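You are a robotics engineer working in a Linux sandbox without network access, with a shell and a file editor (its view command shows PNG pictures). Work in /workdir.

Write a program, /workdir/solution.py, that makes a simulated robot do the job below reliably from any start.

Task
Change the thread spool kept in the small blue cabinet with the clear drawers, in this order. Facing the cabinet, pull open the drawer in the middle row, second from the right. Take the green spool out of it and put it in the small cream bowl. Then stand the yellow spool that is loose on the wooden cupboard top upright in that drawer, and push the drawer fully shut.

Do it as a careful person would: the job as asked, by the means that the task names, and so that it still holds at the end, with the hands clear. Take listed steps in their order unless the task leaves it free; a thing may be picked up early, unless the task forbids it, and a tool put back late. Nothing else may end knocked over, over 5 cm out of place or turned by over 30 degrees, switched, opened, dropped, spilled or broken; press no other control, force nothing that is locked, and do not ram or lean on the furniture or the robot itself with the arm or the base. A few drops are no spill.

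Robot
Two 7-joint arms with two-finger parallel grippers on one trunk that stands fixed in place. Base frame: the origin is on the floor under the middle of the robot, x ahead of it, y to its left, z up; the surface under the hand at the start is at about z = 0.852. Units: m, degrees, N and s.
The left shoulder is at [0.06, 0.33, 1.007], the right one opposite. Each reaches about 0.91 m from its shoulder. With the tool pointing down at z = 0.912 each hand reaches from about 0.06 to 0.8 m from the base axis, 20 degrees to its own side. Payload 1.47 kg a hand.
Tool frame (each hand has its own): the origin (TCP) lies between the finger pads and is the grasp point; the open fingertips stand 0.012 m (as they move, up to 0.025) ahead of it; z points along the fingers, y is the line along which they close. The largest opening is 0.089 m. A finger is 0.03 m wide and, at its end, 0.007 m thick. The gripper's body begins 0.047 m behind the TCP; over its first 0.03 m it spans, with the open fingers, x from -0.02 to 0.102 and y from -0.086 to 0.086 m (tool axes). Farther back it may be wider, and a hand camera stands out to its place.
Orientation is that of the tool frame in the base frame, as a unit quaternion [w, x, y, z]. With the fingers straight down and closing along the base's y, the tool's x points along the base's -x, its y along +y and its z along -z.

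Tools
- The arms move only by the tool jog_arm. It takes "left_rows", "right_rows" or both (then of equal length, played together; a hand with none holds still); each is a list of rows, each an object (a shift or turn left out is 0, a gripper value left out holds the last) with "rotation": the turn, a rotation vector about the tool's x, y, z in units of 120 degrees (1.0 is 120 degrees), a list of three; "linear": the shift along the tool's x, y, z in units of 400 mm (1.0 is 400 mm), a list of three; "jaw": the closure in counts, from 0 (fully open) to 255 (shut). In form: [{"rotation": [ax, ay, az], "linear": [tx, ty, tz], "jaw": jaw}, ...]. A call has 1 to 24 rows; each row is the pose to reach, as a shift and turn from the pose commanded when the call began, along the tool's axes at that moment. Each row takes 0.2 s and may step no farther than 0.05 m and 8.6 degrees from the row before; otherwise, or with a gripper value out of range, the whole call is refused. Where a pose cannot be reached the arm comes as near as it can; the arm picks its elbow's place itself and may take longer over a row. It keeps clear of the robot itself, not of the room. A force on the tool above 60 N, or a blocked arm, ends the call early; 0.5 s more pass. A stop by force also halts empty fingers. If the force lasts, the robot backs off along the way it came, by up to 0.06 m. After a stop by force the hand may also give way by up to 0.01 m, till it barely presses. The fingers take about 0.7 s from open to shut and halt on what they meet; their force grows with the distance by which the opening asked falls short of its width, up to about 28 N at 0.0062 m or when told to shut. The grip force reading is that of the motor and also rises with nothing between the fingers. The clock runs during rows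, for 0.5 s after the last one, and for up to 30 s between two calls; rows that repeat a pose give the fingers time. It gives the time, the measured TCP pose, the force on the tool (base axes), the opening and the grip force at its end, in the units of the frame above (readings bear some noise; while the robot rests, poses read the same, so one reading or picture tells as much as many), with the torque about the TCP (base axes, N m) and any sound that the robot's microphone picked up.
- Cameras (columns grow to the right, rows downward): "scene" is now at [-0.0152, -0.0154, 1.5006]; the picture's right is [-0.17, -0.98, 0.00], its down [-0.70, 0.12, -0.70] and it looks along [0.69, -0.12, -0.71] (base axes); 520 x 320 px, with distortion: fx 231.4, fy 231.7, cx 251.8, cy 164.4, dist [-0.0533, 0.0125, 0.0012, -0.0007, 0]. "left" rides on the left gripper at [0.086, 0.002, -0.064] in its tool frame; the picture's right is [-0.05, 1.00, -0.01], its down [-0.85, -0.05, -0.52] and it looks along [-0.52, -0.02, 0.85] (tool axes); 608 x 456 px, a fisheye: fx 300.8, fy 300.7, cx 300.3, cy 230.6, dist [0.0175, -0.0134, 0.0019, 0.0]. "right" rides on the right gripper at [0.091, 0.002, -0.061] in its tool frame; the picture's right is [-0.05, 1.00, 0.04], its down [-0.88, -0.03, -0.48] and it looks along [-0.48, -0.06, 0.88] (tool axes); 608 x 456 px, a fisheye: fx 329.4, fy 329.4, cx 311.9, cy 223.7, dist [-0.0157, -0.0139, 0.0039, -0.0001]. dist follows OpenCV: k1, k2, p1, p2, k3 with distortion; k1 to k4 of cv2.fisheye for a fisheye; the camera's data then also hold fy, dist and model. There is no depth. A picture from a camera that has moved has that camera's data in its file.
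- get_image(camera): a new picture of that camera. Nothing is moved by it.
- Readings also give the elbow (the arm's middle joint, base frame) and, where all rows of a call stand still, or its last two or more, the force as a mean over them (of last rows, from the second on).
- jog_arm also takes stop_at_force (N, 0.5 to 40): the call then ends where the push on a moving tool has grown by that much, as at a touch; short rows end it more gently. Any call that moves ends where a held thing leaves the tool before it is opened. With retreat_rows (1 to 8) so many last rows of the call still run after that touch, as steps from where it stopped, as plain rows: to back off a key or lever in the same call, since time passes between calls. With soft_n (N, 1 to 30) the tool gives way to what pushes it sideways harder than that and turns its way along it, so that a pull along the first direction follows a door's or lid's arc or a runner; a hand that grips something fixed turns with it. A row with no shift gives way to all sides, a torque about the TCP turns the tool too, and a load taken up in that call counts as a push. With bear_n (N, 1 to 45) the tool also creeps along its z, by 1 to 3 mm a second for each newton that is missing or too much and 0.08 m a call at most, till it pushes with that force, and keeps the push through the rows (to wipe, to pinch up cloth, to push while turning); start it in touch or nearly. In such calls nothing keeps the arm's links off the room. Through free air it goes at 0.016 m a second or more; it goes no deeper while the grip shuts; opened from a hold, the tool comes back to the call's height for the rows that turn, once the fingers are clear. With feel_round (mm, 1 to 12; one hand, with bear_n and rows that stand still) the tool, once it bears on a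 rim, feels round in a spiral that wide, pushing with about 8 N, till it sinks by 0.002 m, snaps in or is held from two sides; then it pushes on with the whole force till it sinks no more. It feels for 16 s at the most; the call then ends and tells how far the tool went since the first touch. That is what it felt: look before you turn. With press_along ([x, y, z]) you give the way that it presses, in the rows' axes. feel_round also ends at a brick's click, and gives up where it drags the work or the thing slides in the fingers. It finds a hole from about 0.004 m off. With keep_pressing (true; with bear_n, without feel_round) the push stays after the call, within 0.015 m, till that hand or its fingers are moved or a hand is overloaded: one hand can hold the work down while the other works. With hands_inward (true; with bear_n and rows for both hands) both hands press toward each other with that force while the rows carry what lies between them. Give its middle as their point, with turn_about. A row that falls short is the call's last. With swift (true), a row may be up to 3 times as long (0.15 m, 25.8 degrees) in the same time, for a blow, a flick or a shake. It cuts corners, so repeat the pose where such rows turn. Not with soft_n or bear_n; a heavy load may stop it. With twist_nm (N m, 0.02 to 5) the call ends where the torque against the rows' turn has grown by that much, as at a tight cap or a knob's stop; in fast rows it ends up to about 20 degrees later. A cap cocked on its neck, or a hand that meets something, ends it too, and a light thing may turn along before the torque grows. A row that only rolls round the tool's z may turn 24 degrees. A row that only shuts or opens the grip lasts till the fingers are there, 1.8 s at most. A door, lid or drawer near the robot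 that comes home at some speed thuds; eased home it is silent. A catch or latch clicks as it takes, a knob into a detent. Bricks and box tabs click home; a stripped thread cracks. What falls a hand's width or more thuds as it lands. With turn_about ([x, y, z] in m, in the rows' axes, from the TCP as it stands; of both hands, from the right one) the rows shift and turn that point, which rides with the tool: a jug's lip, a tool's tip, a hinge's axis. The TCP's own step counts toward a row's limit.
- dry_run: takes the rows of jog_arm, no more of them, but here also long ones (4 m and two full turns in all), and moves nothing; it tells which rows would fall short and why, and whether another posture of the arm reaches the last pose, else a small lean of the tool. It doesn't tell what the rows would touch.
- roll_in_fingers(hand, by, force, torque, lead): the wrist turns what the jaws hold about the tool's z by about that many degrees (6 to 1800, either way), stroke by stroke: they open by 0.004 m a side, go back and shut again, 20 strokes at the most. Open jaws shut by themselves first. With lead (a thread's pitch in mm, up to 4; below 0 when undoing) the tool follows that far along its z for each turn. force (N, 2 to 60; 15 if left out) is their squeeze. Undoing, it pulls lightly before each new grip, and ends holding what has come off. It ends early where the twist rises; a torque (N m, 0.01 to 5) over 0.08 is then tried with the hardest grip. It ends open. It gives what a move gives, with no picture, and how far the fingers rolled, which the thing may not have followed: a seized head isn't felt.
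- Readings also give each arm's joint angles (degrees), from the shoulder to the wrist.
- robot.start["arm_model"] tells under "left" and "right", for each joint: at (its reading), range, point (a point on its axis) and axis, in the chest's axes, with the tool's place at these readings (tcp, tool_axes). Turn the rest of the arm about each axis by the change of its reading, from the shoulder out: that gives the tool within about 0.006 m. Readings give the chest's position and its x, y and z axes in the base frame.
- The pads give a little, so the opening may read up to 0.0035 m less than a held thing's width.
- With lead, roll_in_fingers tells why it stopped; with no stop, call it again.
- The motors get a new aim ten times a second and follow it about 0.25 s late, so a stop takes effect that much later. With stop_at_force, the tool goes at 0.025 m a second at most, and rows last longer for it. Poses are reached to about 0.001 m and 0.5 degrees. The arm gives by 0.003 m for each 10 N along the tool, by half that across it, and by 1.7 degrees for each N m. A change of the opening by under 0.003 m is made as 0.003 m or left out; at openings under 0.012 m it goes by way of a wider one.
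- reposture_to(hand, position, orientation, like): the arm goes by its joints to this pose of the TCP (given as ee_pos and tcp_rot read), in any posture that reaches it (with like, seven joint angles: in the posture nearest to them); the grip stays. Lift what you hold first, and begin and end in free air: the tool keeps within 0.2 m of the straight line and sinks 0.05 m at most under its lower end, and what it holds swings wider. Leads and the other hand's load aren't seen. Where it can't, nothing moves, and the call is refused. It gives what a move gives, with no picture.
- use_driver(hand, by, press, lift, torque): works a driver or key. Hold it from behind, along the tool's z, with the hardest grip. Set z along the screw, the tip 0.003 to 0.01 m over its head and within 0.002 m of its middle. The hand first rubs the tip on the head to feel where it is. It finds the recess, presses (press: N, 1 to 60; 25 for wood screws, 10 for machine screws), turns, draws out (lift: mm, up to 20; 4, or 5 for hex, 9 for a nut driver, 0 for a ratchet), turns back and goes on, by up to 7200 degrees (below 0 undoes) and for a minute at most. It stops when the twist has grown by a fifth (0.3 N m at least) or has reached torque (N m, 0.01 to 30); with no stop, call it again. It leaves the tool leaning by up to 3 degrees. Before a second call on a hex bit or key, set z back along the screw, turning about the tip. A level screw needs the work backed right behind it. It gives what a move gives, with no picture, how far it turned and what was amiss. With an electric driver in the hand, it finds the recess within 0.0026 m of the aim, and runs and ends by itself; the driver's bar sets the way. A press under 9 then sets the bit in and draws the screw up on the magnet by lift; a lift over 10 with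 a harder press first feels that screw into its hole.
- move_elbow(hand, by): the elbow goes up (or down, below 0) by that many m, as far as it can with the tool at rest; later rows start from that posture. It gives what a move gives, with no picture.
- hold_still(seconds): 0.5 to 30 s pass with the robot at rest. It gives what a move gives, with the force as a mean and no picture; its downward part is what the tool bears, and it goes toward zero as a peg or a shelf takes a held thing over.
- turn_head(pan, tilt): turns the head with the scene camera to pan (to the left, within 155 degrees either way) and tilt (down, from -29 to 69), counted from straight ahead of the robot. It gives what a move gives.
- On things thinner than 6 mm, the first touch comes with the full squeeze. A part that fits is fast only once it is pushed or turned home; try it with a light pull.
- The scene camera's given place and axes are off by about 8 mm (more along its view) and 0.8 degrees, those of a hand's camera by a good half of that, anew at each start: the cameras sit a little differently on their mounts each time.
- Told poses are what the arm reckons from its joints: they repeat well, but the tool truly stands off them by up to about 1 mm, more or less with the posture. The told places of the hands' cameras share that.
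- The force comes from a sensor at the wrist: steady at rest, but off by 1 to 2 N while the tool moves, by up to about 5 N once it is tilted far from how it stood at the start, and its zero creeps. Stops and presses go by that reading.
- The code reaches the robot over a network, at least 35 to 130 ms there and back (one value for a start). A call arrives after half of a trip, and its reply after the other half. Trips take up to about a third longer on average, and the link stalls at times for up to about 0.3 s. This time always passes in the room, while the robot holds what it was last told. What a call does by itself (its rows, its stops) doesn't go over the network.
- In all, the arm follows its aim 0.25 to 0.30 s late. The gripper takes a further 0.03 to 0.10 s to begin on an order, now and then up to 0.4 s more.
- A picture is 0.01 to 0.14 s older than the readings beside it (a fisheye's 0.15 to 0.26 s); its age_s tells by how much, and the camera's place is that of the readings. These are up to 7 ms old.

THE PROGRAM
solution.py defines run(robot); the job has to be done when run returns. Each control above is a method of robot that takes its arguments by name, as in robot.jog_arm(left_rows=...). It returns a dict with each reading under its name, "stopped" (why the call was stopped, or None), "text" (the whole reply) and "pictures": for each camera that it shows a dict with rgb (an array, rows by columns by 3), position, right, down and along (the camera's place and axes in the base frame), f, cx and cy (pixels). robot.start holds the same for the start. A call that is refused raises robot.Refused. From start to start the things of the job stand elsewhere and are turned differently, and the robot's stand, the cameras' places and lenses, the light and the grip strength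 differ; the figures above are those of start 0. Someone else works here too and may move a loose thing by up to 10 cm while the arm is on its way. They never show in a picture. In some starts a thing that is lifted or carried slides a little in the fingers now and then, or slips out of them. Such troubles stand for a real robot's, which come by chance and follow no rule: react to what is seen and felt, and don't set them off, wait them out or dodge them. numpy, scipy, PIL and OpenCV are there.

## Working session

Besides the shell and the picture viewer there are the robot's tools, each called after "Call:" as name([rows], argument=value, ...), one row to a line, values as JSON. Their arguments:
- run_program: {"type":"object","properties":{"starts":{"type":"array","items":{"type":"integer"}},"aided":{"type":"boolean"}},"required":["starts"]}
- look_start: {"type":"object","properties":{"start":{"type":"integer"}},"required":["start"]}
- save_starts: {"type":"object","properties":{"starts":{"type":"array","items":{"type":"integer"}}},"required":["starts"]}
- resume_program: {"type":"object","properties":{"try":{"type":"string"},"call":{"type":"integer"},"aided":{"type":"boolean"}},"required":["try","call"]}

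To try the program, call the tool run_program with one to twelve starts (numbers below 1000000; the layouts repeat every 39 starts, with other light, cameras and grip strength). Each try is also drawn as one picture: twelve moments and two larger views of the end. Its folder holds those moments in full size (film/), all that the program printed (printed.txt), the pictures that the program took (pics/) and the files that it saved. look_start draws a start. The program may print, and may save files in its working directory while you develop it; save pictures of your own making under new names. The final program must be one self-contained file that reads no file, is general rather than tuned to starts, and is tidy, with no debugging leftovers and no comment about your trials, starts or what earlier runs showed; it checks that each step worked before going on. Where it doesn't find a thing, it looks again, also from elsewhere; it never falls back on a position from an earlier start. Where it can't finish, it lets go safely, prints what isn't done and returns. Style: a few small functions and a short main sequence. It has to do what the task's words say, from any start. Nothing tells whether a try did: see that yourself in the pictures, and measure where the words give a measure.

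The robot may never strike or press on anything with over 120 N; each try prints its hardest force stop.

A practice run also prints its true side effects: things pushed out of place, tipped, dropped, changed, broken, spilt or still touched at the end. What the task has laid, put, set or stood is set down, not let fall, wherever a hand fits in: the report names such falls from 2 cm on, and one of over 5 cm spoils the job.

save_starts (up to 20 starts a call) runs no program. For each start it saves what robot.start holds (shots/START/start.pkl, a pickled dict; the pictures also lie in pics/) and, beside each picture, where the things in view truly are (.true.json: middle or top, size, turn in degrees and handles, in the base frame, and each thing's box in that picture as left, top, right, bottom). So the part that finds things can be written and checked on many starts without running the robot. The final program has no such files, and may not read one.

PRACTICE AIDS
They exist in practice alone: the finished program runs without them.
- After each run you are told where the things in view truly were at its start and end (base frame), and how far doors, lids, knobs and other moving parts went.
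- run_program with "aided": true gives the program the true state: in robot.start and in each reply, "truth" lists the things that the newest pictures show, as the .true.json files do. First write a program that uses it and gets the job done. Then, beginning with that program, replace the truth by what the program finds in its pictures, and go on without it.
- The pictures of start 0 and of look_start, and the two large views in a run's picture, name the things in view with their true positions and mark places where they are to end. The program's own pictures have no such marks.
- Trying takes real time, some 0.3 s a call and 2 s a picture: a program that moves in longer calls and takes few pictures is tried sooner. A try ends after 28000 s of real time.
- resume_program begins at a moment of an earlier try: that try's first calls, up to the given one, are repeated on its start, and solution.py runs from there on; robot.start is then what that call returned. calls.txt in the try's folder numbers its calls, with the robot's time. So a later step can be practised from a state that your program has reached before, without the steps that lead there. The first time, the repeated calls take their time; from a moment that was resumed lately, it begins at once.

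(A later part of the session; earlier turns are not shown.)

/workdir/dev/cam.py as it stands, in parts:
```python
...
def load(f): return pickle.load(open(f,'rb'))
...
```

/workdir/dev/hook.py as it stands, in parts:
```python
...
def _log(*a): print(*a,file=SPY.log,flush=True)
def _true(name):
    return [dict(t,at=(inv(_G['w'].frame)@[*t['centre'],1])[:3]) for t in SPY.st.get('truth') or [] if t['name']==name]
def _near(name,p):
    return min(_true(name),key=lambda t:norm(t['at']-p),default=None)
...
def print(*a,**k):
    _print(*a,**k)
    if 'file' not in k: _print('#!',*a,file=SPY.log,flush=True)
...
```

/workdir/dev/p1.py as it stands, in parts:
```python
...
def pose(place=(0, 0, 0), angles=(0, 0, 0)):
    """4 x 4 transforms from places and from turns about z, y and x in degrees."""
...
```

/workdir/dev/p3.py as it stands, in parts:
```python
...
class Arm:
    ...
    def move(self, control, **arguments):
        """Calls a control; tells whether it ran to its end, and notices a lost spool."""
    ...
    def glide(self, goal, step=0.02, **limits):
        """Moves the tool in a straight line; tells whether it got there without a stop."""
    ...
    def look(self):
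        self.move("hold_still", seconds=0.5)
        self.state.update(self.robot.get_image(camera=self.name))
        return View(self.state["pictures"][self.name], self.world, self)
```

```bash
cd /workdir && cat dev/p4.py
```

```text
def stages(paths):
    """The poses all along each of these paths, from the end back to the start."""
    keys = paths.swapaxes(0, 1)[::-1]
    return [keys[0], *(stage for a, b in zip(keys, keys[1:]) for stage in np.linspace(a, b, 6)[1:])]


def rate(world, arm, paths, opening, merits=0.0, room=AMPLE_GAP):
    """Ways for paths of tool poses, marked by their gaps to the room and by the arm's posture."""
    gaps, hand = np.full(len(paths), np.minimum(room, AMPLE_GAP)), arm.hand(opening)
    for stage in stages(paths):
        free = gaps > LEAST_GAP
        gaps[free] = np.minimum(gaps[free], clearance(world, stage[free], hand))
    resting = np.vstack([arm.partner.limbs(REST[None])[0],
                         [*arm.partner.forward(REST[None])[0][0, :3] @ (0.02, 0, -0.06, 1), 0.1]])
    joints = np.zeros((paths.shape[1], len(paths), 7))
    for index, stage in enumerate(paths.swapaxes(0, 1)):
        free = gaps > LEAST_GAP
        if free.any():
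            joints[index, free], reached = arm.solve(stage[free], joints[index - 1, free] if index else None)
            limbs = arm.limbs(joints[index, free])
            apart = norm(limbs[..., None, :3] - resting[:, :3], axis=-1) - limbs[..., 3:] - resting[:, 3]
            room = np.minimum(clearance(world, np.eye(4), limbs) - 0.005, apart.min((1, 2)) - 0.04)
            gaps[free] = np.where(reached, np.minimum(gaps[free], room), 0)
    strain = (np.maximum(0, 50 - joints[..., 3]) + np.maximum(0, 25 - joints[..., 5])
              + np.maximum(0, abs(joints[..., 6]) - 160) + abs(joints[..., 2])).mean(0) / 100
    effort = abs(joints[0] - arm.joints) @ (1, 1, 1, 1, 1, 1, 3) / 2000
    tried = sum((abs(paths - miss).max((2, 3)) < 0.03).any(1) for miss in world.misses)
    marks = np.log(np.maximum(gaps, LEAST_GAP)) + merits - strain - effort - tried
    marks[gaps <= LEAST_GAP] = -np.inf
    return [Way(arm, opening, *each) for each in zip(paths, joints[0], gaps, marks)]


def best(ways):
    return max((way for way in ways if way.mark > -np.inf), key=lambda way: way.mark, default=None)


def approach(ends, lifts):
    """Paths that come down from a safe height and go the last stretch to their ends against lifts."""
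    near = pose(0.06 * lifts) @ ends
    high = pose(stack(0.03, 0, np.maximum(0.04, SAFE_HEIGHT - near[:, 2, 3]))) @ near
    return np.stack([high, near, ends], 1)


def dragging(starts, *shifts):
    """Paths that come in along the fingers to these poses, make some shifts, and go out again."""
    lifts, stops = -starts[:, :3, 2], pose(np.cumsum(shifts, 0)) @ starts[:, None]
    return np.hstack([approach(starts, lifts), stops, approach(stops[:, -1], lifts)[:, 1::-1]])


def way_to_slide(world, arms, start, stroke):
    """The best way to bring the fingertips beside the drawer's tab at this x, and make a stroke."""
    opening, pitch = 2 * TAB_HALF * world.scale + 0.012, np.arange(20, 66, 5)
    starts = (pose((start, 0, TAB_HEIGHT * world.scale - 0.002), stack(0, pitch, 180))
              @ pose((0.015, 0, -fingertip(opening))))
    still = {name: thing for name, thing in world.things.items() if not in_drawer(world, thing.place)}
    world, paths = replace(world, drawn=-0.01, things=still), dragging(starts, stroke)
    return best(way for arm in arms for way in rate(world, arm, paths, opening, -abs(pitch - 35) / 50))


def holds_of(spool, by_ends):
    """Tool poses across a spool's flange or on its two ends, in its axes, and how safely each holds."""
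    flips = [180 * (spool.axis[2] < 0)] if spool.standing else [0, 180]
    flip, pitch, aside, depth = grid(flips, np.arange(-90, 91, 10), [-0.008, 0, 0.008],
                                     [0.004, 0.009, 0.016, 0.024]).T
    if not spool.standing:  # it is seen less surely along its length
        depth = np.maximum(depth, 0.009 * np.cos(np.radians(pitch)))
    contacts = pose(angles=stack(0, flip, 0)) @ (
        pose(angles=stack(90 + pitch, 0, 90)) if by_ends
        else pose((0, 0, spool.height / 2 - 0.002), stack(0, pitch, 180)))
    merits = np.log(depth) - 40 * abs(aside) - (spool.standing or by_ends) * abs(pitch - 15) / 50
    return contacts @ pose(stack(aside, 0, depth - fingertip(spool.span(spool.pose @ contacts[0])))), merits


def reaches(world, arm, spool, holds, frames, merits=0.0):
    """For each hold, the best way to the spool where it rests in any of these frames."""
    hold, frame, straight_up = np.int32(grid(range(len(holds)), range(len(frames)), (0, 1)).T)
    ends = frames[frame] @ holds[hold]
    paths = approach(ends, np.where(straight_up[:, None], UP, -ends[:, :3, 2]))
    room = np.min([clearance(world, stage, balls_of((spool.core, spool.radius)))
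                   for stage in stages(paths @ inv(holds)[hold, None])[2:]], 0)
    ways = rate(world, arm, paths, spool.span(spool.pose @ holds[0]) + 2 * LEAST_GAP,
                np.full(len(frames), merits)[frame] + 0.4 * straight_up, room * (ends[:, 2, 2] < -0.1))
    return [best(some) for some in np.reshape(ways, (len(holds), -1))]


def ways_to_put(world, arm, spool, holds, spot):
    """For each hold, the best way to stand the spool on a spot; outside the drawer it may lie."""
    inside, in_bowl = in_drawer(world, spot), over_bowl(world, spot)
    turn, tilt = grid(np.arange(0, 360, 15), [0] if inside else [0, -90, 90, 180][:3 + in_bowl]).T
    rise = np.where(tilt % 180, spool.radius + 0.006, spool.height / 2)
    frames = pose(spot + np.outer(rise, UP), stack(turn, tilt, 0))
    merits = -1.0 * (tilt != 0) if in_bowl else 9 * frames[:, 2, 2] + 2 * frames[:, 0, 2]  # top up, or else near
    return reaches(world, arm, spool, holds, frames, merits)


def way_to_take(world, arms, colour, spot):
    """The best way to a spool with a hold in which it can also be put on a spot."""
    spool, world, ways = world.things[colour], without(world, colour), []
    heading = np.degrees(np.arctan2(spool.axis[1], spool.axis[0]))
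    angles = (grid(np.arange(0, 360, 15), [180 * (spool.axis[2] < 0)], [0]) if spool.standing
              else [(heading, 90, 0), (heading + 180, -90, 0)])
    for arm, by_ends in itertools.product(arms, {False, not spool.standing}):
        holds, merits = holds_of(spool, by_ends)
        takes = reaches(world, arm, spool, holds, pose(spool.place, angles))
        some = [index for index, take in enumerate(takes) if take]
        puts = ways_to_put(world, arm, spool, holds[some], spot) if some else []
        ways += [replace(takes[index], mark=takes[index].mark + put.mark + merits[index], hold=holds[index])
                 for index, put in zip(some, puts) if put]
    return best(ways)


def way_to_draw(world, arms, colour):
    """The best way to pinch a spool that stands at the drawer's back or side, and draw it to the middle."""
    spool, world = world.things[colour], without(world, colour)
    if spool.place[0] < 0.3 * world.drawn:
        drag = 0.035, 0, 0.001
        choices = [0], range(-40, 41, 5), np.arange(25, 56, 2.5), np.arange(0.008, 0.023, 0.002)
    else:
        drag = 0, -0.8 * spool.place[1], 0.001
        choices = [0, 8, 16], range(-105, 106, 15), range(0, 41, 10), [0.012]
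    lean, turn, pitch, depth, beyond, flip = grid(*choices, [0.004, 0.006, 0.008, 0.01], [0, 180]).T
    starts = (pose(spool.place + spool.height / 2 * UP, stack(0, lean, 0)) @ pose(angles=stack(turn, 0, 0))
              @ pose(-stack(beyond, 0, depth), stack(0, pitch, 180))
              @ pose((0.015, 0, -fingertip(2 * spool.radius)), stack(flip, 0, 0)))
    paths, opening = dragging(starts, drag), 2 * (spool.radius + LEAST_GAP)
    return best(way for arm in arms for way in rate(world, arm, paths, opening, np.log(beyond) - lean / 50))


def way_to_roll(world, arms, colour):
    """The best way to roll a standing spool out of a corner, between a finger and the drawer's side."""
    spool, world = world.things[colour], without(world, colour)
    side, needed = np.sign(spool.place[1]), 0.58 * world.drawn - spool.place[0]
    play = INNER_HALF * world.scale - abs(spool.place[1]) - spool.radius + 0.005
    opening = 2 * spool.radius + play + WALL + 0.006  # the other finger passes outside the drawer
    pitch, flip, depth, lead = grid(range(0, 51, 5), [0, 180], np.arange(0.01, 0.04, 0.005),
                                    np.arange(-0.012, 0.013, 0.003)).T
    offsets = stack(-np.sign(needed) * lead, side * (opening / 2 - spool.radius - 0.005), spool.height / 2)
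    starts = (pose(spool.place + offsets, stack(0, pitch, 180))
              @ pose(stack(0, 0, depth - fingertip(opening)), stack(flip, 0, 0)))
    stroke = np.clip(1.3 * needed, -0.04, 0.05)
    paths = dragging(starts, (0, side * play, 0), (stroke, 0, 0), (0, -side * 0.005, 0))
    merits = np.log(depth * (lead + 0.015) ** 2)
    return best(way for arm in arms for way in rate(world, arm, paths, opening, merits))


def way_to_nudge(world, arms, colour):
    """The best way to set the shut fingertips on a spool and slide or roll it into the open."""
    spool, world = world.things[colour], without(world, colour)
    goal = (0.61 * world.drawn, 0, 0) if in_drawer(world, spool.place) else free_spot(world)
    drag = (goal - spool.place) * (1, 1, 0)
    drag *= min(1, 0.04 / norm(drag))
    length = np.array([0.005, 0, 0]) if spool.standing else 0.45 * spool.height * spool.axis
    turn, pitch, back, along = grid(range(-180, 180, 30), [0, 15, 25, 35, 45, 55],
                                    np.arange(-0.006, 0.007, 0.002), [-1, -0.5, 0, 0.5, 1]).T
    top = spool.place + UP * (0.003 + (spool.height / 2 if spool.standing else spool.radius))
    starts = (pose(top + np.outer(along, length) - np.outer(back, unit(drag)), stack(turn, pitch, 180))
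              @ pose(stack(np.where(pitch, -0.015, -0.006), 0, -fingertip(0))))
    paths = dragging(starts, -0.005 * UP, drag, 0.005 * UP)
    merits = 100 * back - abs(along) + np.where(pitch, -pitch / 100, 1 + starts[:, :3, 0] @ unit(drag))
    return best(way for arm in arms for way in rate(world, arm, paths, 0.001, merits))


def opening_for(world, way, spool):
    """How wide the fingers can open round a spool without losing the room that a way has."""
    passed, span = np.vstack(stages(way.poses[None])), spool.span(way.poses[2])
    plays = [play for play in np.linspace(0.004, 0.01, 7)
             if clearance(world, passed, way.arm.hand(span + 2 * play)).min() > 0.7 * min(play, way.gap)]
    return span + 2 * max(plays, default=0.003)


def without(world, name):
    return replace(world, things={key: thing for key, thing in world.things.items() if key != name})


def free_spot(world):
    """A spot on the top with room all round, within easy reach."""
    points = free_top(world, 0.05)
    room = clearance(replace(world, drawn=TRAVEL * world.scale), pose(points), balls_of((0.09 * UP, 0)))
    return points[np.argmax(room - 0.1 * norm(moved(world.frame, points)[:, :2] - (0.48, 0), axis=1))]


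def spots_for(world, colour):
    """Where a spool belongs, and a spot where it can be taken anew with a better hold."""
    bowl = world.things["bowl"]
    homes = {"green": (*bowl.place[:2], BOWL_FLOOR * bowl.height),
             "yellow": (world.drawn - 0.4 * TRAVEL * world.scale, 0, FLOOR * world.scale)}
    return np.array(homes[colour]), free_spot(world)


# ---------------------------------------------------------------- looking round

def go(arm, joints):
    """Takes an arm to a posture, after the other one has made room."""
    if abs(arm.partner.joints - REST).max() > 15:
        arm.partner.travel(REST)
    arm.travel(joints)


def peer(world, arms, target, distance=0.2, lean=15):
    """A free view of a place from about this distance, with the tool leaning about that much."""
    turn, pitch, farther = grid(np.arange(-90, 91, 15), np.arange(-15, 46, 10), [0, 0.05, 0.1, 0.2]).T
    merits, ways = -(abs(turn) + 2 * abs(pitch - lean)) / 100 - 5 * farther, []
    sights = np.outer(distance + farther, unit(np.array([-0.4, 0, 1])))
    aims = pose(target, stack(turn, pitch, 180))
    free = clearance(world, aims, stack(*np.linspace(-0.07 * unit(sights), -sights, 10).T, 0)) > 0.012
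    for arm in arms:
        tools = aims @ pose(-arm.told_eye[:3, 3] - sights)
        gaps = clearance(world, tools, arm.hand(arm.opening, arm.load))
        room = np.minimum(gaps - 0.01, tools[:, 2, 3] - 0.13)
        ways += rate(world, arm, tools[:, None], arm.opening, merits + 2 * free, room)
    way = best(ways)
    if not way:
        return []
    go(way.arm, way.joints)
    return [way.arm.look()]


def measure_drawer(world, arms):
    views = peer(world, arms, (0.02, 0, TAB_HEIGHT * world.scale), 0.22)
    if not views:
        raise Setback("no camera gets to see the drawer")
    return see_drawer(world, views)


def note(world, views, name):
    """Looks for a thing in these views, and remembers where it is."""
    thing = see(world, views, name)
    if thing:
        world.things[name] = thing
    return thing


def locate(world, arms, name):
    """Finds a thing from close by, where it was last or else anywhere on the top."""
    aims = [(aim, 0.33) for aim in np.array(LOOKOUTS) * world.scale]
    if name in world.things:
        aims = [(world.things[name].place, distance) for distance in (0.2, 0.33)] + aims
    for aim, distance in aims:
        views = peer(world, arms, aim, distance)
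        thing = note(world, views, name)
        if thing and (distance > 0.2 or norm(thing.place - aim) > 0.04):
            thing = note(world, views + peer(world, arms, thing.place, lean=-10), name)  # two views give depth
            thing = thing and note(world, peer(world, arms, thing.place), name)
        if thing:
            return thing
    return None


def orient(world, arms, spool):
    """The spool with its axis toward its top, which is the end with the hole."""
    unseen = spool
    for aside, lean in ((0.1, 15), (-0.1, -10)):
        for view in peer(world, arms, spool.place + spool.axis * (aside, aside, 0), lean=lean):
            facing = spool if (view.eye[:3, 3] - spool.place) @ spool.axis > 0 else spool.flipped
            if see_hole(view, facing):
                return facing
            unseen = facing.flipped
    return unseen


def survey(robot, world, arms):
    """Calibrates the hand cameras, and finds the cabinet and what stands round it."""
    views = [View(robot.get_image(camera="scene")["pictures"]["scene"], world)]
    for arm in arms:
        views.append(arm.look())
        arm.swing(arm.joints * (0, 1, 0, 1, 0, 1, 1))  # ahead first, which keeps the elbow in
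        arm.swing(REST)
        views.append(arm.look())
        calibrate(arm, views[-2:])
    for pan in (0, 40, -40):
        robot.turn_head(pan=pan, tilt=45)
        views.append(View(robot.get_image(camera="scene")["pictures"]["scene"], world))
        if spot_cabinet(world, views) > 2.5:
            break
    else:
        raise Setback("the cabinet is not to be seen")
    world.things = {}
    world.others = [Cylinder(pose((0, 0.3, 0)), 0.6, 0.22)]  # all of the top, till it is known
    for arm, sides in zip(arms[::-1], ((0.62, 0.25), (-0.05,))):
        for y in sides:
            views += peer(world, [arm], world.scale * np.array([0.05, y, 0]), 0.42, -5)
        views += peer(world, [arm], world.scale * TAB_HEIGHT * UP, 0.25)
        if fit_cabinet(world, [view for view in views if view.arm is arm]) < 0.3:
            raise Setback("the cabinet's drawers are not made out")
    views = [view for view in views if view.arm]
    if not (note(world, views, "bowl") or locate(world, arms, "bowl")):
        raise Setback("the bowl is not to be seen")
    world.others = see_others(world, views)
    note(world, views, "yellow")
    world.drawn = measure_drawer(world, arms)
    return True
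```

```bash
cd /workdir && cat dev/p5.py; cat dev/hook.py; cat mk.sh lg.sh rs.sh brief.sh; cat dev/mkres.py; cat /tmp/b3.py; cat /tmp/ed.py
```

```text
# ---------------------------------------------------------------- working

@contextmanager
def visit(world, way):
    """Takes a hand in along a way until close by the work, and out again whatever happens."""
    if not way:
        raise Setback("no arm has room to get there")
    arm, drawn = way.arm, world.drawn
    if not arm.load:
        arm.grip(way.opening)
    go(arm, way.joints)
    try:
        if not arm.glide(way.poses[1], stop_at_force=10):
            raise Setback("something is in the way")
        yield arm, way.poses[2]
    except Setback:
        world.misses.append(way.poses[2])
        world.jostled |= in_drawer(world, way.poses[2][:3, 3])
        raise
    finally:
        for stage in way.poses[1::-1]:
            arm.glide(pose((world.drawn - drawn, 0, 0)) @ stage, 0.012)


def slide_drawer(world, arms, goal, brisk=False):
    """Pulls the drawer to its stop by the tab, or pushes its front with the fingers beside the tab."""
    width, pull = 2 * TAB_HALF * world.scale, goal > AJAR
    if not pull:
        world.drawn = TRAVEL * world.scale + 0.007
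    stroke = np.array([goal - world.drawn, 0, 0])
    way = way_to_slide(world, arms, world.drawn + 0.007 * pull, stroke)
    with visit(world, way) as (arm, start):
        if not arm.glide(start, stop_at_force=6):
            raise Setback("the fingers did not get round the tab")
        if pull:
            arm.grip(width - 0.012)
        if arm.opening < width - 0.007:
            raise Setback("the fingers missed the tab")
        if brisk:
            arm.glide(pose(-0.01 * unit(stroke)) @ way.poses[3], 0.03)
        arm.touch(way.poses[3], (0.001 if goal == AJAR else 0.012) * unit(stroke), 10)
        there = abs(arm.tool - way.poses[3])[0, 3] < 0.005 and arm.opening > width - 0.007
        world.drawn = goal if there else world.drawn + (arm.tool - start)[0, 3]
        if pull:
            arm.grip(way.opening)
    world.jostled = not there
    if not there:
        raise Setback("the drawer did not go all the way")


def open_drawer(world, arms):
    if world.jostled:  # a push puts it where its tab is found for sure
        slide_drawer(world, arms, AJAR if world.drawn > AJAR else 0)
    slide_drawer(world, arms, TRAVEL * world.scale)
    return True


def draw(world, way):
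    """Draws a spool out from under the cabinet's edge."""
    with visit(world, way) as (arm, end):
        arm.glide(end, stop_at_force=5)
        arm.grip(0)
        arm.glide(way.poses[3], stop_at_force=8)
        arm.grip(way.opening)
        arm.glide(way.poses[4], 0.006)


def rub(world, way, squeeze):
    """Presses a finger lightly on a spool that no hand can get round, and takes it along a little."""
    with visit(world, way) as (arm, start):
        press, drag, release = np.diff(way.poses[2:6, :3, 3], axis=0)
        arm.glide(start, stop_at_force=4)
        if arm.glide(pose(0.008 * unit(press)) @ way.poses[3], 0.001, stop_at_force=2):
            raise Setback("the spool was not felt")
        arm.glide(pose(drag + squeeze * unit(press)) @ arm.tool, 0.003, stop_at_force=12)
        arm.glide(pose(release) @ arm.tool, 0.002)
        arm.glide(way.poses[6], 0.006)
    world.jostled = in_drawer(world, start[:3, 3]) and drag[0] < 0


def bring_out(world, arms, colour):
    """Moves a spool that can't be picked up where it is to where there is more room."""
    spool = world.things[colour]
    if not in_drawer(world, spool.place) and world.drawn != AJAR:
        return slide_drawer(world, arms, AJAR)
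    if in_drawer(world, spool.place) and spool.standing:
        if way := way_to_draw(world, arms, colour):
            return draw(world, way)
        if way := way_to_roll(world, arms, colour):
            return rub(world, way, 0.0002)
    way = way_to_nudge(world, arms, colour)
    if way or spool.standing or not in_drawer(world, spool.place):
        return rub(world, way, 0.001)
    slide_drawer(world, arms, AJAR)
    return slide_drawer(world, arms, TRAVEL * world.scale, brisk=True)  # the spool rolls on as the drawer stops


def take(world, way, colour):
    """Picks a spool up, after a last look whether it is still there."""
    spool = world.things[colour]
    with visit(world, replace(way, opening=opening_for(without(world, colour), way, spool))) as (arm, end):
        view = arm.look()
        end_on = abs(unit(view.eye[:3, 3] - spool.place) @ spool.axis) > 0.9
        seen = spool if end_on else see(world, [view], colour)
        if not seen or norm(seen.place - spool.place) > 0.01 or abs(seen.axis @ spool.axis) < 0.95:
            raise Setback(f"the {colour} spool is no longer where it was")
        aside = np.clip((seen.place - spool.place) @ end[:3, 1], -way.gap / 2, way.gap / 2)
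        if not arm.glide(end @ pose((0, aside, 0)), stop_at_force=5):
            raise Setback(f"the fingers did not get round the {colour} spool")
        arm.load = replace(spool, pose=inv(way.hold))
        arm.grip(0)
    if not arm.load:
        raise Setback(f"the {colour} spool did not come along")
    del world.things[colour]


def put(world, arm, colour, spots):
    """Sets the held spool down on the first of these spots that it can get to."""
    ways = (ways_to_put(world, arm, arm.load, inv(arm.load.pose)[None], spot)[0] for spot in spots)
    way = next(filter(None, ways), None)
    with visit(world, way) as (_, end):
        view, bowl = arm.look(), world.things["bowl"]
        if over_bowl(world, end[:3, 3]) and not in_drawer(world, end[:3, 3]):
            seen = see(world, [view], "bowl")
            if not seen or norm(seen.place - bowl.place) > 0.015:
                raise Setback("the bowl is no longer where it was")
        if not arm.touch(end, 0.016 * unit((end - arm.tool)[:3, 3]), 3) or not arm.load:
            raise Setback(f"the {colour} spool did not come to rest")
        spool, arm.load = replace(arm.load, pose=arm.tool @ arm.load.pose), None
        arm.grip(opening_for(world, way, spool))
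        world.things[colour] = spool


def carry(world, arms, colour):
    """Carries a spool home, or else to a spot for a better hold; makes room first where that is needed."""
    spool, wide = world.things[colour], TRAVEL * world.scale
    inside = in_drawer(world, spool.place)
    settings = [wide] if inside else sorted((wide, AJAR), key=lambda drawn: abs(drawn - world.drawn))
    for choice, drawn in itertools.product((0, 1), settings):
        then = replace(world, drawn=drawn)
        if way := way_to_take(then, arms, colour, spots_for(then, colour)[choice]):
            break
    else:
        return bring_out(world, arms, colour)
    if drawn != world.drawn:
        return slide_drawer(world, arms, drawn)
    easier = inside and spool.standing and way.gap < 1.5 * LEAST_GAP and way_to_draw(world, arms, colour)
    if easier and easier.gap > 1.5 * way.gap:
        return draw(world, easier)
    take(world, way, colour)
    return put(world, way.arm, colour, spots_for(world, colour))


def stow(world, arms, colour):
    """Looks whether a spool is where it belongs; if not, makes one move toward that."""
    holder, wide = next((arm for arm in arms if arm.load), None), TRAVEL * world.scale
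    if world.jostled and not holder:
        open_drawer(world, arms)
    if colour == "green" and not locate(world, [holder] if holder else arms, "bowl"):
        raise Setback("the bowl is not to be seen")
    if holder:
        return put(world, holder, colour, spots_for(world, colour))
    spool = locate(world, arms, colour)
    inside = spool and in_drawer(world, spool.place)
    if not spool or (inside and world.drawn != wide):
        slide_drawer(world, arms, AJAR if world.drawn == wide else wide)
        raise Setback(f"the {colour} spool is not to be seen")
    if colour == "green":
        return (not inside and over_bowl(world, spool.place)) or carry(world, arms, colour)
    world.things[colour] = spool = orient(world, arms, spool)
    return (inside and spool.axis[2] > 0.9) or carry(world, arms, colour)


def shut_drawer(world, arms):
    slide_drawer(world, arms, 0)
    return measure_drawer(world, arms) < 0.005


def withdraw(world, arms):
    """Sets down a spool that is still held, and takes both hands clear."""
    for arm in arms:
        if arm.load:
            put(world, arm, "held", [free_spot(world)])
        if abs(arm.joints - REST).max() > 15:
            arm.travel(REST)
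    return True


def persist(step, tries=14):
    """Repeats a step until it reports that it is done."""
    for _ in range(tries):
        try:
            if step():
                return True
        except Setback as setback:
            print(f"Trying again: {setback}")
    return False


def wake(robot):
    world, state = World(), dict(robot.start)
    left, right = arms = [Arm(robot, name, state, world) for name in ("left", "right")]
    left.partner, right.partner = right, left
    return world, arms


def run(robot):
    world, arms = wake(robot)
    steps = {"find the cabinet and the bowl": lambda: survey(robot, world, arms),
             "open the drawer": lambda: open_drawer(world, arms),
             "put the green spool in the bowl": lambda: stow(world, arms, "green"),
             "stand the yellow spool in the drawer": lambda: stow(world, arms, "yellow"),
             "shut the drawer": lambda: shut_drawer(world, arms)}
    undone = list(itertools.dropwhile(lambda name: persist(steps[name]), steps))
    persist(lambda: withdraw(world, arms))
    print("Not done: " + "; ".join(undone) if undone else "The spool is changed and the drawer is shut.")


import pickle as _pk, time as _tm
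np.set_printoptions(precision=1,suppress=True,linewidth=200)
_G={}
def _log(*a): print(*a,file=SPY.log,flush=True)
def _true(name):
    return [dict(t,at=(inv(_G['w'].frame)@[*t['centre'],1])[:3]) for t in SPY.st.get('truth') or [] if t['name']==name]
def _near(name,p):
    return min(_true(name),key=lambda t:norm(t['at']-p),default=None)
def _ang(T): return np.round(Rotation.from_matrix(T[:3,:3]).as_euler('ZYX',degrees=True)[:2]).astype(int)
class _Spy:
    def __init__(s,robot): s._r=robot; s.start=robot.start; s.Refused=robot.Refused; s.n=0; s.c=0; s.st=dict(robot.start); s.log=open('log.txt','w'); _pk.dump(dict(robot.start),open('start.pkl','wb'))
    def __getattr__(s,name):
        def f(**k):
            s.c+=1
            try: o=getattr(s._r,name)(**k)
            except s._r.Refused as e:
                _log(s.c,name,'REFUSED',e); raise
            s.st.update(o); w=_G['w']
            if name=='get_image':
                _pk.dump({'pic':o['pictures'][k['camera']],'cam':k['camera'],'st':{a:v for a,v in s.st.items() if a!='pictures'},'w':dict(frame=w.frame,scale=w.scale,drawn=w.drawn,things={n:vars(t) for n,t in w.things.items() if t},others=[vars(t) for t in w.others]),'arms':{a.name:dict(mount=a.mount,cast=a.cast,load=a.load and vars(a.load)) for a in _G['arms']}},open(f"snap{s.n:02d}_{k['camera']}.pkl",'wb')); _log(s.c,'SNAP',s.n,k['camera']); s.n+=1
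            elif name!='hold_still':
                h=k.get('hand') or ('left' if 'left_rows' in k else 'right'); rows=k.get(h+'_rows',[{}]); a=_G['arms'][h=='right']
                T=pose(o[h+'_ee_pos']); T[:3,:3]=Rotation.from_quat(np.roll(o[h+'_tcp_rot'],-1)).as_matrix(); T=inv(w.frame)@T; x=''
                if a.load:
                    p=(T@a.load.pose)[:3,3]; t=_near('thread spool',p)
                    if t: x='load %s tilt %s'%((t['at']-p)*1000,t['tilt'])
                _log(s.c,o['clock'],name[:3],h[0],k.get('stop_at_force',''),'j%d'%rows[-1]['jaw'] if 'jaw' in rows[-1] else '',T[:3,3]*1000,_ang(T),'F',w.frame[:3,:3].T@o[h+'_wrist_force'],'op %.1f'%(1000*o[h+'_opening']),'dq %d'%abs(np.subtract(k['like'],o[h+'_joint angles'])).max() if 'like' in k else 'q%s'%np.int32(o[h+'_joint angles']),x,('STOP '+o['stopped'][:70]) if o['stopped'] else '',[v for a,v in o.items() if 'sound' in a or 'heard' in a] or '')
            return o
        return f
def _wrap(name,after):
    f=globals().get(name)
    def g(*a,**k):
        r=f(*a,**k); after(r,*a); return r
    if f: globals()[name]=g
def _seen(r,w,views,name='bowl'):
    t=r and _near('small bowl' if name=='bowl' else 'thread spool',r.place)
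    _log('# see',name,len(views),'q',np.int32(np.array(getattr(w,'q',0))*100),r and (np.r_[r.place,[] if r.standing else np.degrees(np.arctan(r.axis[1]/r.axis[0]))/1000,r.radius,r.height]*1000),r and r.standing,*(['err',np.r_[r.place-t['at'],r.radius-t['size'][0]/2,r.height-t['size'][2]]*1000,t['tilt']] if t else []))
def _cab(r,w,views):
    t=_near('middle third trimmings cabinet drawer',0)
    _log('# cab',r and round(float(r),2),round(w.scale,3),*(['err',(np.array([.009*w.scale+t['now'],0,TAB_HEIGHT*w.scale])-(inv(w.frame)@[*t['handles'][0],1])[:3])*1000] if t else []))
_wrap('wake',lambda r,*a:_G.update(w=r[0],arms=r[1]))
_wrap('see_spool',_seen); _wrap('see_bowl',_seen); _wrap('fit_cabinet',_cab); _wrap('spot_cabinet',_cab)
_wrap('see_drawer',lambda r,*a:_log('# drawer %.1f'%(r*1000),[t['now']*1000 for t in _true('middle third trimmings cabinet drawer')]))
_wrap('see_others',lambda r,*a:_log('# others',*[np.r_[o.place[:2],o.radius,o.height]*1000 for o in r]))
_wrap('see_load',lambda r,*a:_log('# load',r and (r.place*1000,_ang(r.pose))))
_wrap('visit',lambda r,w,way,*a:_log('# way',way and (way.arm.name,_ang(way.poses[2]),'gap %.1f mark %.1f'%(way.gap*1000,way.mark))))
_print=print
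def print(*a,**k):
    _print(*a,**k)
    if 'file' not in k: _print('#!',*a,file=SPY.log,flush=True)
_run=run
def run(robot):
    global SPY
    SPY=_Spy(robot); t=_tm.process_time()
    try: _run(SPY)
    finally: print('cpu',round(_tm.process_time()-t),'calls',SPY.c); SPY.log.close()
cd /workdir; cat dev/p1.py dev/p2.py dev/p3.py dev/p4.py dev/p5.py "$@" dev/hook.py > solution.py; python3 -c "import solution"
# lg.sh dir [grep pattern]
sed 's/  */ /g; s/\[ /[/g; s/ \]/]/g; s/STOP stopped in row/STOP/; s/array//g; s/: the force on the tool changed.*//' $1/log.txt | grep -E "${2:-.}" | cut -c1-${3:-170}
# rs.sh dir : compact recovery log
sh lg.sh $1 '^# see (green|yellow) 1|^#!|^# way' 170 | sed -E "s/# see (.)[a-z]* 1 q 0 /\1/; s/ [-0-9.]+ [-0-9.]+\] True err.* ([0-9]+)$/]U\1/; s/ [-0-9.]+ [-0-9.]+\] False err.* ([0-9]+)$/]L\1/; s/\.[0-9]*//g; s/# way \(//; s/'//g; s/ mark -[0-9.]*\)//; s/\(\[//; s/\]\),//; s/left,/l/; s/right,/r/; s/#! //; s/Trying again/TA/" | awk '{k=substr($0,1,2)=="y["; if(p && !k) print l; if(!k) print; p=k; l=$0} END{if(p) print l}' | tr '\n' '|' | sed 's/DROP/\nDROP/g'; echo
# brief.sh dirs...
for d in "$@"; do echo "== $d"; sh lg.sh $d '^#!|^# way|^# others|^# cab|^# drawer|REFUSED' 130 | sed "s/# way (//; s/'//g; s/ mark -[0-9.]*)//; s/(\[//; s/\]),//; s/# //; s/left,/L/; s/right,/R/" | tr '\n' '|'; echo; done
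"""mkres.py rundir snap body.py : solution.py that resumes with the run's world and runs exp(world,arms)"""
import sys,pickle,glob,base64,zlib,subprocess
d,n,body=sys.argv[1:]; p=pickle.load(open(glob.glob('%s/snap%02d_*.pkl'%(d,int(n)))[0],'rb')); st=pickle.load(open(d+'/start.pkl','rb'))
for c in st['pictures'].values(): c['rgb']=c['rgb'][:8,:8]
blob=base64.b64encode(zlib.compress(pickle.dumps((st,p['w'],p['arms']))))
subprocess.run(['sh','mk.sh'])
open('solution.py','a').write('''
def _run(robot):
    import base64,zlib
    st,q,A=_pk.loads(zlib.decompress(base64.b64decode(%r)))
    robot.start={**st,**robot.start,'pictures':st['pictures']}
    w,arms=wake(robot); w.frame,w.scale,w.drawn=q['frame'],q['scale'],q['drawn']
    w.things={n:Cylinder(**t) for n,t in q['things'].items()}; w.others=[Cylinder(**t) for t in q['others']]
    for a in arms: m=A[a.name]; a.mount,a.cast=m['mount'],m['cast']
    exp(w,arms)
'''%blob+open(body).read())
def exp(w,arms):
    arms[0].move('hold_still',seconds=0.5); rng=np.random.default_rng(SEED)
    if not persist(lambda: stow(w,arms,'yellow'),12): return
    for i in range(N):
        sp=locate(w,arms,'yellow'); way=way_to_take(w,arms,'yellow',spots_for(w,'yellow')[0]); take(w,way,'yellow'); a=way.arm
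        for _ in range(50):
            T=pose(rng.uniform(*BOX),(0,0,0))@pose(angles=(0,*rng.uniform(-12,12,2)))@pose(-(a.tool@a.load.pose)[:3,3])@a.tool
            q,ok=a.solve(T[None],a.joints[None])
            if ok[0] and clearance(w,T,a.hand(a.opening,a.load))>.01: break
        a.travel(q[0]); a.load=None; a.grip(.045); a.move('hold_still',seconds=2); _log('#! DROP',i)
        if not persist(lambda: stow(w,arms,'yellow'),12): break
SEED,N,BOX=2,4,((.05,-.015,.165),(.1,.015,.18))
def sub(f,a,b,n=1):
    p=f'/workdir/dev/{f}.py'; s=open(p).read()
    assert s.count(a)>=1,('missing',f,a)
    assert n==0 or s.count(a)==n,('many',f,a)
    open(p,'w').write(s.replace(a,b))
def fn(f,name,new):
    """replace a top-level def (or method if name starts with '.')"""
    import re
    p=f'/workdir/dev/{f}.py'; s=open(p).read()
    if name[0]=='.':
        m=re.search(r'^    def %s\(.*?(?=\n\n    def |\n\n    @|\n\n\n|\n\Z)'%name[1:],s,re.S|re.M)
    else: m=re.search(r'^def %s\(.*?(?=\n\n\n|\n\Z)'%name,s,re.S|re.M)
    open(p,'w').write(s[:m.start()]+new.strip('\n')+s[m.end():])
```

```bash
cd /workdir && ls runs | tail -12; sh lg.sh runs/042_start97 . 170 | grep -v ' rep ' | head -110
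```

```text
034_start115
034_start116
034_start86
034_start97
035_start97
036_start97
037_start97
038_start97
039_start97
040_start97
041_start97
042_start97
5 SNAP 0 left
# see yellow 1 q 0 [-7.7 -8.4 95.5 78.8 14.2 45.] False err [0.8 -0.2 0.2 -0.3 -0.] 90
10 SNAP 1 right
15 SNAP 2 left
# way ('left', ([0, 30]), 'gap 12.0 mark -4.7')
16 393.5 jog l j45 [2.2 -139. 297.4] [15 15] F [-0.2 0.4 -0.1] op 73.6 q[7 1 -2 93 -4 71 -161] 
18 398.5 jog l 10 [186.5 -0.7 169.4] [0 30] F [-0. 0.4 0.1] op 73.6 q[31 -35 -1 153 -23 37 -137] 
19 401.5 jog l 6 [157.6 0.1 117.6] [0 30] F [-0.1 0.3 0.3] op 73.6 q[26 -24 -1 154 -28 24 -133] 
20 406.6 jog l 13 [47.5 0.6 118.] [-1 30] F [-0.3 0.3 0.3] op 73.6 q[25 -3 -5 135 -25 21 -141] 
21 407.7 jog l 10 [46. 0.6 117.7] [0 30] F [0.2 0.3 0.4] op 73.6 q[25 -3 -5 135 -25 21 -140] 
22 409.6 jog l [77.4 -0.6 169.1] [0 30] F [-0. 0.4 0.1] op 73.6 q[27 -14 -5 137 -21 29 -144] 
23 412.1 jog l [105.1 -0.4 209.2] [0 30] F [-0.1 0.3 0.2] op 73.6 q[28 -21 -4 137 -20 37 -144] 
# way ('left', ([0, 30]), 'gap 12.0 mark -4.5')
24 413.0 jog l j45 [105.1 -0.3 209.5] [0 30] F [-0.3 0.5 0.2] op 73.6 q[28 -21 -4 137 -20 37 -144] 
26 416.7 jog l 10 [82.9 -1.2 170.2] [0 30] F [-0.3 0.2 0.4] op 73.6 q[24 -15 -1 138 -20 30 -144] 
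27 419.8 jog l 6 [53.8 0.4 117.9] [0 30] F [-0.3 0.6 0.4] op 73.6 q[22 -5 -2 137 -25 20 -141] 
28 420.9 jog l j114 [54.2 -0.6 117.7] [0 30] F [-0.2 -2. 0.9] op 61.1 q[22 -5 -2 137 -25 20 -141] 
29 422.5 jog l [147.3 -0.2 117.6] [0 30] F [-0.5 -1.9 0.9] op 61.1 q[23 -22 1 152 -27 24 -135] 
30 425.6 jog l 10 [157.9 0. 117.6] [0 30] F [-0.2 -3.6 1.4] op 61.1 q[24 -24 1 154 -27 24 -134] STOP 12 (left hand)
31 427.1 jog l j45 [157.8 0.1 117.7] [0 30] F [-0. 0.3 0.2] op 73.6 q[24 -24 1 154 -27 24 -134] 
32 428.8 jog l [187.8 0.7 169.6] [0 30] F [-0.1 0.5 0.] op 73.6 q[29 -36 0 153 -21 37 -138] 
33 430.5 jog l [217.2 -0.1 210.] [0 30] F [-0.2 0.4 0.2] op 73.6 q[32 -44 1 151 -18 47 -139] 
36 SNAP 3 left
# see yellow 1 q 0 [47.3 -17.6 95.7 79.2 14.3 45.] False err [0.3 -0.9 0.3 -0.2 -0.] 90
39 SNAP 4 left
# see yellow 2 q 0 [47.4 -17.5 95.7 79.1 14.4 45.2] False err [0.4 -0.8 0.4 -0.1 0.2] 90
42 SNAP 5 left
# see yellow 1 q 0 [48.1 -17.1 95.7 79.8 14.4 45.2] False err [1.1 -0.4 0.4 -0.1 0.2] 90
45 SNAP 6 left
48 SNAP 7 left
# way ('left', ([0, 25]), 'gap 11.9 mark -4.2')
49 452.1 jog l j252 [-8.6 -165.9 291.2] [15 -5] F [-0.2 0.2 0.] op 0.0 q[0 25 0 56 0 102 -167] 
52 458.0 jog l 10 [64.3 -20. 195.1] [0 25] F [-0. 0.5 0.2] op 0.0 q[21 -12 -1 129 -11 39 -155] 
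53 461.1 jog l 4 [39.1 -20.2 142.2] [0 25] F [-0.3 0.4 0.1] op 0.0 q[20 -4 -1 130 -13 30 -154] 
54 464.7 jog l 2 [39.8 -19.8 130.7] [0 25] F [-0.4 0.2 0.7] op 0.0 q[20 -3 -2 131 -13 28 -154] STOP 14 (left hand)
55 467.8 jog l 12 [69.5 -2.8 129.5] [0 25] F [-0.4 0.4 0.1] op 0.0 q[21 -7 0 135 -15 29 -149] 
56 469.1 jog l [70. -2.8 134.1] [0 25] F [-0.3 0.3 0.1] op 0.0 q[21 -8 0 135 -15 29 -149] 
57 472.4 jog l [95.1 -3.2 196.2] [0 25] F [-0.2 0.1 0.] op 0.0 q[22 -17 0 133 -12 40 -151] 
58 474.4 jog l [65.7 -19.3 195.8] [0 25] F [-0.1 0.4 0.] op 0.0 q[22 -12 -2 129 -11 39 -155] 
59 476.1 jog l [94.8 -20.3 235.9] [0 25] F [-0.1 0.2 0.] op 0.0 q[22 -19 -1 129 -11 47 -154] 
62 SNAP 8 left
# see yellow 1 q 0 [46.1 -17. 95.8 79.5 14.4 45.2] False err [1.1 -0.1 1.4 -0.1 0.2] 90
65 SNAP 9 left
68 SNAP 10 left
# way ('left', ([0, 25]), 'gap 11.1 mark -4.3')
69 489.6 jog l j252 [-10.9 -164.9 291.6] [15 -5] F [-0.2 0.3 -0.1] op 0.0 q[0 25 1 56 0 102 -167] 
72 495.5 jog l 10 [63.2 -20.3 195.2] [0 25] F [-0.1 0.3 0.2] op 0.0 q[20 -12 -1 128 -11 39 -155] 
73 498.5 jog l 4 [37.9 -20.3 142.] [0 24] F [0.1 0.3 -0.2] op 0.0 q[20 -4 -2 129 -12 31 -155] 
74 502.0 jog l 2 [36.7 -19.5 129.4] [0 25] F [-0.7 0.4 1.4] op 0.0 q[20 -2 -2 130 -13 28 -153] 
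75 503.9 jog l [64. -19.3 195.1] [0 25] F [-0.2 0.5 -0.1] op 0.0 q[21 -12 -1 129 -11 39 -155] 
76 505.6 jog l [92.7 -19.4 235.7] [0 25] F [-0.1 0.1 -0.2] op 0.0 q[21 -19 0 128 -10 47 -155] 
#! Trying again: the spool was not felt
# way ('left', ([0, 30]), 'gap 12.0 mark -4.6')
77 507.2 jog l j45 [92.4 -19.6 235.9] [0 25] F [-0.2 0.3 -0.3] op 73.6 q[21 -19 0 128 -10 47 -156] 
79 511.3 jog l 10 [186.7 0. 169.2] [0 30] F [-0.1 0.5 0.2] op 73.6 q[31 -35 -1 153 -23 37 -137] 
80 514.3 jog l 6 [157.2 -0. 117.7] [0 30] F [-0.4 0.4 0.] op 73.6 q[26 -24 -1 154 -28 24 -134] 
81 519.4 jog l 13 [47.5 -0.8 118.7] [0 30] F [-0.1 0.6 0.3] op 73.6 q[25 -4 -6 135 -25 21 -141] 
82 520.5 jog l 10 [46.1 1. 117.1] [0 30] F [-0.3 0.1 -0.1] op 73.6 q[25 -3 -5 135 -26 21 -140] 
83 522.4 jog l [77.1 -0.2 169.6] [0 30] F [-0.3 0.3 -0.1] op 73.6 q[27 -14 -5 137 -22 29 -143] 
84 524.1 jog l [107.2 0. 210.2] [0 30] F [-0.2 0.4 -0.1] op 73.6 q[29 -22 -3 137 -20 38 -144] 
# way ('left', ([0, 30]), 'gap 12.0 mark -4.5')
85 525.0 jog l j45 [106.9 -0.3 209.9] [0 30] F [-0.1 0.4 0.] op 73.6 q[29 -21 -3 137 -20 38 -144] 
87 528.7 jog l 10 [83.9 -0. 169.8] [0 30] F [-0. 0.4 0.] op 73.6 q[23 -15 -1 138 -20 29 -144] 
88 531.8 jog l 6 [54.1 -0.9 117.8] [0 30] F [-0.4 0.4 0.3] op 73.6 q[21 -5 -1 137 -25 20 -141] 
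89 533.1 jog l j114 [54.3 -0.5 118.3] [0 30] F [-0.3 0.8 0.6] op 61.1 q[21 -5 -1 137 -25 21 -141] 
90 537.4 jog l 13 [143.9 -0. 118.] [0 30] F [-0.4 0.7 0.] op 61.1 q[23 -21 0 152 -26 23 -136] 
91 540.9 jog l 10 [157.5 -0.1 117.5] [0 30] F [-1.7 -0.4 0.1] op 61.1 q[23 -24 1 154 -26 24 -134] STOP 13 (left hand)
92 542.0 jog l j45 [157.5 0.1 117.5] [0 30] F [-0.4 0.5 -0.1] op 73.6 q[23 -24 1 154 -26 24 -134] 
93 543.6 jog l [187.7 0.3 169.2] [0 30] F [0.1 0.3 -0.1] op 73.6 q[28 -35 1 153 -21 36 -138] 
94 545.3 jog l [216.5 -0.2 210.1] [0 30] F [-0.4 0.6 0.] op 73.6 q[31 -43 1 151 -18 47 -139] 
97 SNAP 11 left
# see yellow 1 q 0 [38.4 -15.9 95.8 79.8 14.5 44.9] False err [1.4 -0.7 0.5 0. -0.1] 90
100 SNAP 12 left
103 SNAP 13 left
# way ('left', ([30, 35]), 'gap 8.4 mark -4.9')
104 559.3 jog l j252 [-18.1 -164.6 291.5] [15 -5] F [-0.1 0.3 0.1] op 0.0 q[0 28 0 52 0 104 -166] 
107 565.3 jog l 10 [64.9 0.2 191.4] [30 35] F [-0.3 0.6 0.1] op 0.0 q[30 -7 0 125 -39 49 -99] 
108 568.5 jog l 4 [36.5 -16.2 141.] [30 35] F [-0. 0.4 -0.2] op 0.0 q[27 -1 -2 126 -43 40 -97] 
109 572.1 jog l 2 [35.9 -16.1 131.] [30 35] F [-0.3 0.4 0.4] op 0.0 q[27 0 -2 126 -45 39 -95] STOP 13 (left hand)
110 575.6 jog l 12 [73.2 -0.6 129.9] [30 35] F [-0.4 0.6 -0.1] op 0.0 q[29 -5 0 132 -45 41 -92] 
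111 576.9 jog l [73. -1.1 134.5] [30 35] F [-0.1 0.5 -0.3] op 0.0 q[29 -5 0 131 -45 42 -92] 
112 580.0 jog l [103.2 15.9 191.4] [30 35] F [-0.2 0.5 -0.2] op 0.0 q[31 -13 2 129 -39 51 -96] 
113 581.5 jog l [66.6 -0.5 190.5] [30 35] F [-0. 0.6 -0.3] op 0.0 q[29 -8 0 126 -40 49 -99] 
114 583.2 jog l [95.5 1.3 231.3] [30 35] F [-0.2 0.7 -0.3] op 0.0 q[31 -14 1 125 -36 55 -102] 
117 SNAP 14 left
# see yellow 1 q 0 [37.1 -15.4 95.8 79.9 14.5 45.1] False err [1.2 -0.2 1.5 -0. 0.1] 90
120 SNAP 15 left
123 SNAP 16 left
# way ('left', ([30, 35]), 'gap 8.9 mark -5.1')
124 595.5 jog l j252 [-18.8 -163.9 291.5] [15 -5] F [-0.3 0.6 0.] op 0.0 q[0 28 0 51 0 104 -166] 
127 601.4 jog l 10 [66.3 2.3 191.] [30 35] F [-0.2 0.4 0.1] op 0.0 q[29 -8 0 125 -39 49 -99] 
128 604.5 jog l 4 [36.4 -15.1 141.8] [30 35] F [-0.3 0.4 0.1] op 0.0 q[27 -1 -2 126 -43 40 -97] 
129 608.1 jog l 2 [36.4 -14.9 130.8] [30 35] F [-0.2 0.5 0.6] op 0.0 q[27 0 -2 127 -45 39 -95] STOP 14 (left hand)
130 611.6 jog l 12 [74.4 -1. 130.1] [30 35] F [-0.3 0.7 -0.2] op 0.0 q[28 -5 0 132 -45 41 -92] 
131 612.9 jog l [74.2 -1.5 135.] [30 35] F [-0.1 0.6 -0.1] op 0.0 q[28 -6 0 132 -45 42 -92] 
132 615.8 jog l [103.8 16.4 190.3] [30 35] F [-0.3 0.3 -0.3] op 0.0 q[31 -12 2 130 -39 52 -96] 
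133 617.2 jog l [66.3 1.9 190.6] [30 35] F [-0.4 0.7 0.] op 0.0 q[29 -8 0 125 -39 49 -99] 
134 619.0 jog l [97.5 2.3 230.8] [31 35] F [-0.4 0.7 -0.6] op 0.0 q[31 -15 1 126 -36 55 -102] 
137 SNAP 17 left
# see yellow 1 q 0 [41.5 -16.1 95.7 79.1 14.4 45.3] False err [0.5 -0.1 1.4 -0.1 0.3] 90
140 SNAP 18 left
143 SNAP 19 left
# way ('left', ([30, 35]), 'gap 8.5 mark -4.7')
144 631.0 jog l j252 [-15.6 -164.4 291.1] [15 -5] F [-0.5 0.5 -0.3] op 0.0 q[0 27 0 54 0 103 -167] 
147 637.2 jog l 10 [67.3 -1.3 191.4] [30 35] F [-0.2 0.5 -0.1] op 0.0 q[30 -8 0 126 -39 49 -99] 
148 640.3 jog l 4 [37.3 -17.6 140.8] [30 35] F [-0.1 0.7 0.1] op 0.0 q[27 -1 -2 126 -44 40 -97] 
149 643.8 jog l 2 [37.3 -17.3 130.8] [30 35] F [-0.2 0.6 0.5] op 0.0 q[27 0 -2 127 -45 39 -95] STOP 13 (left hand)
150 647.3 jog l 12 [74.2 -1.3 129.7] [30 35] F [-0.2 0.6 -0.2] op 0.0 q[29 -5 0 132 -45 41 -91] 
151 648.6 jog l [74.1 -1.3 134.6] [30 35] F [0.1 0.7 -0.1] op 0.0 q[29 -5 0 131 -45 42 -92] 
152 651.5 jog l [103.8 15.3 191.4] [30 35] F [-0.2 0.9 -0.3] op 0.0 q[32 -13 2 130 -39 52 -96] 
```

```bash
cd /workdir && grep -n "" runs/042_start97/calls.txt | sed -n '262,272p' | cut -c1-160; ls runs/042_start97 | head -5; ls runs/042_start97/film; python3 - <<'E'
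import pickle
s=pickle.load(open('runs/042_start97/start.pkl','rb')); print(s.keys(), s['clock'])
E
```

```text
262:262 449.2 s hold_still
263:263 449.4 s get_image
264:264 452.1 s jog_arm
265:265 453.7 s reposture_to
266:266 455.3 s reposture_to
267:267 458.0 s jog_arm
268:268 461.1 s jog_arm
269:269 464.7 s jog_arm
270:270 467.8 s jog_arm
271:271 469.1 s jog_arm
272:272 472.4 s jog_arm
calls.txt
film
film.png
log.txt
pics
00_367s.png
01_388s.png
02_433s.png
03_458s.png
04_509s.png
05_537s.png
06_599s.png
07_631s.png
08_701s.png
09_739s.png
10_823s.png
11_855s.png
dict_keys(['stopped', 'text', 'clock', 'left_ee_pos', 'left_tcp_rot', 'left_wrist_force', 'left_torque', 'left_opening', 'left_grip_force', 'left_joint angles', 'left_elbow', 'right_ee_pos', 'right_tcp_rot', 'right_wrist_force', 'right_torque', 'right_opening', 'right_grip_force', 'right_joint angles', 'right_elbow', 'chest position', 'chest axes', 'head pan, tilt', 'taken', 'truth', 'pictures', 'arm_model']) 367.3
```

```bash
cd /workdir && cp runs/034_start97/start.pkl runs/042_start97/start.pkl && cat > /tmp/b4.py <<'E'
def exp(w,arms):
    a=arms[0]; a.move('hold_still',seconds=0.5); T=a.tool
    def tell():
        t=_near('thread spool',(.05,0,.1)); _log('# sp',t and t['at']*1000, [t['now']*1000 for t in _true('middle third trimmings cabinet drawer')])
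    a.look(); tell()
    for i in range(1,8):
        a.glide(pose((0,0,-.002*i))@T,0.001); tell()
    a.look(); T=a.tool
    for i in range(1,7):
        a.glide(pose((.005*i,.0028*i,0))@T,0.003); tell()
    a.look(); a.glide(pose((0,0,.03))@a.tool); tell(); a.move('hold_still',seconds=3); a.look(); tell()
E
python3 dev/mkres.py runs/042_start97 7 /tmp/b4.py
```

```text
(no output)
```

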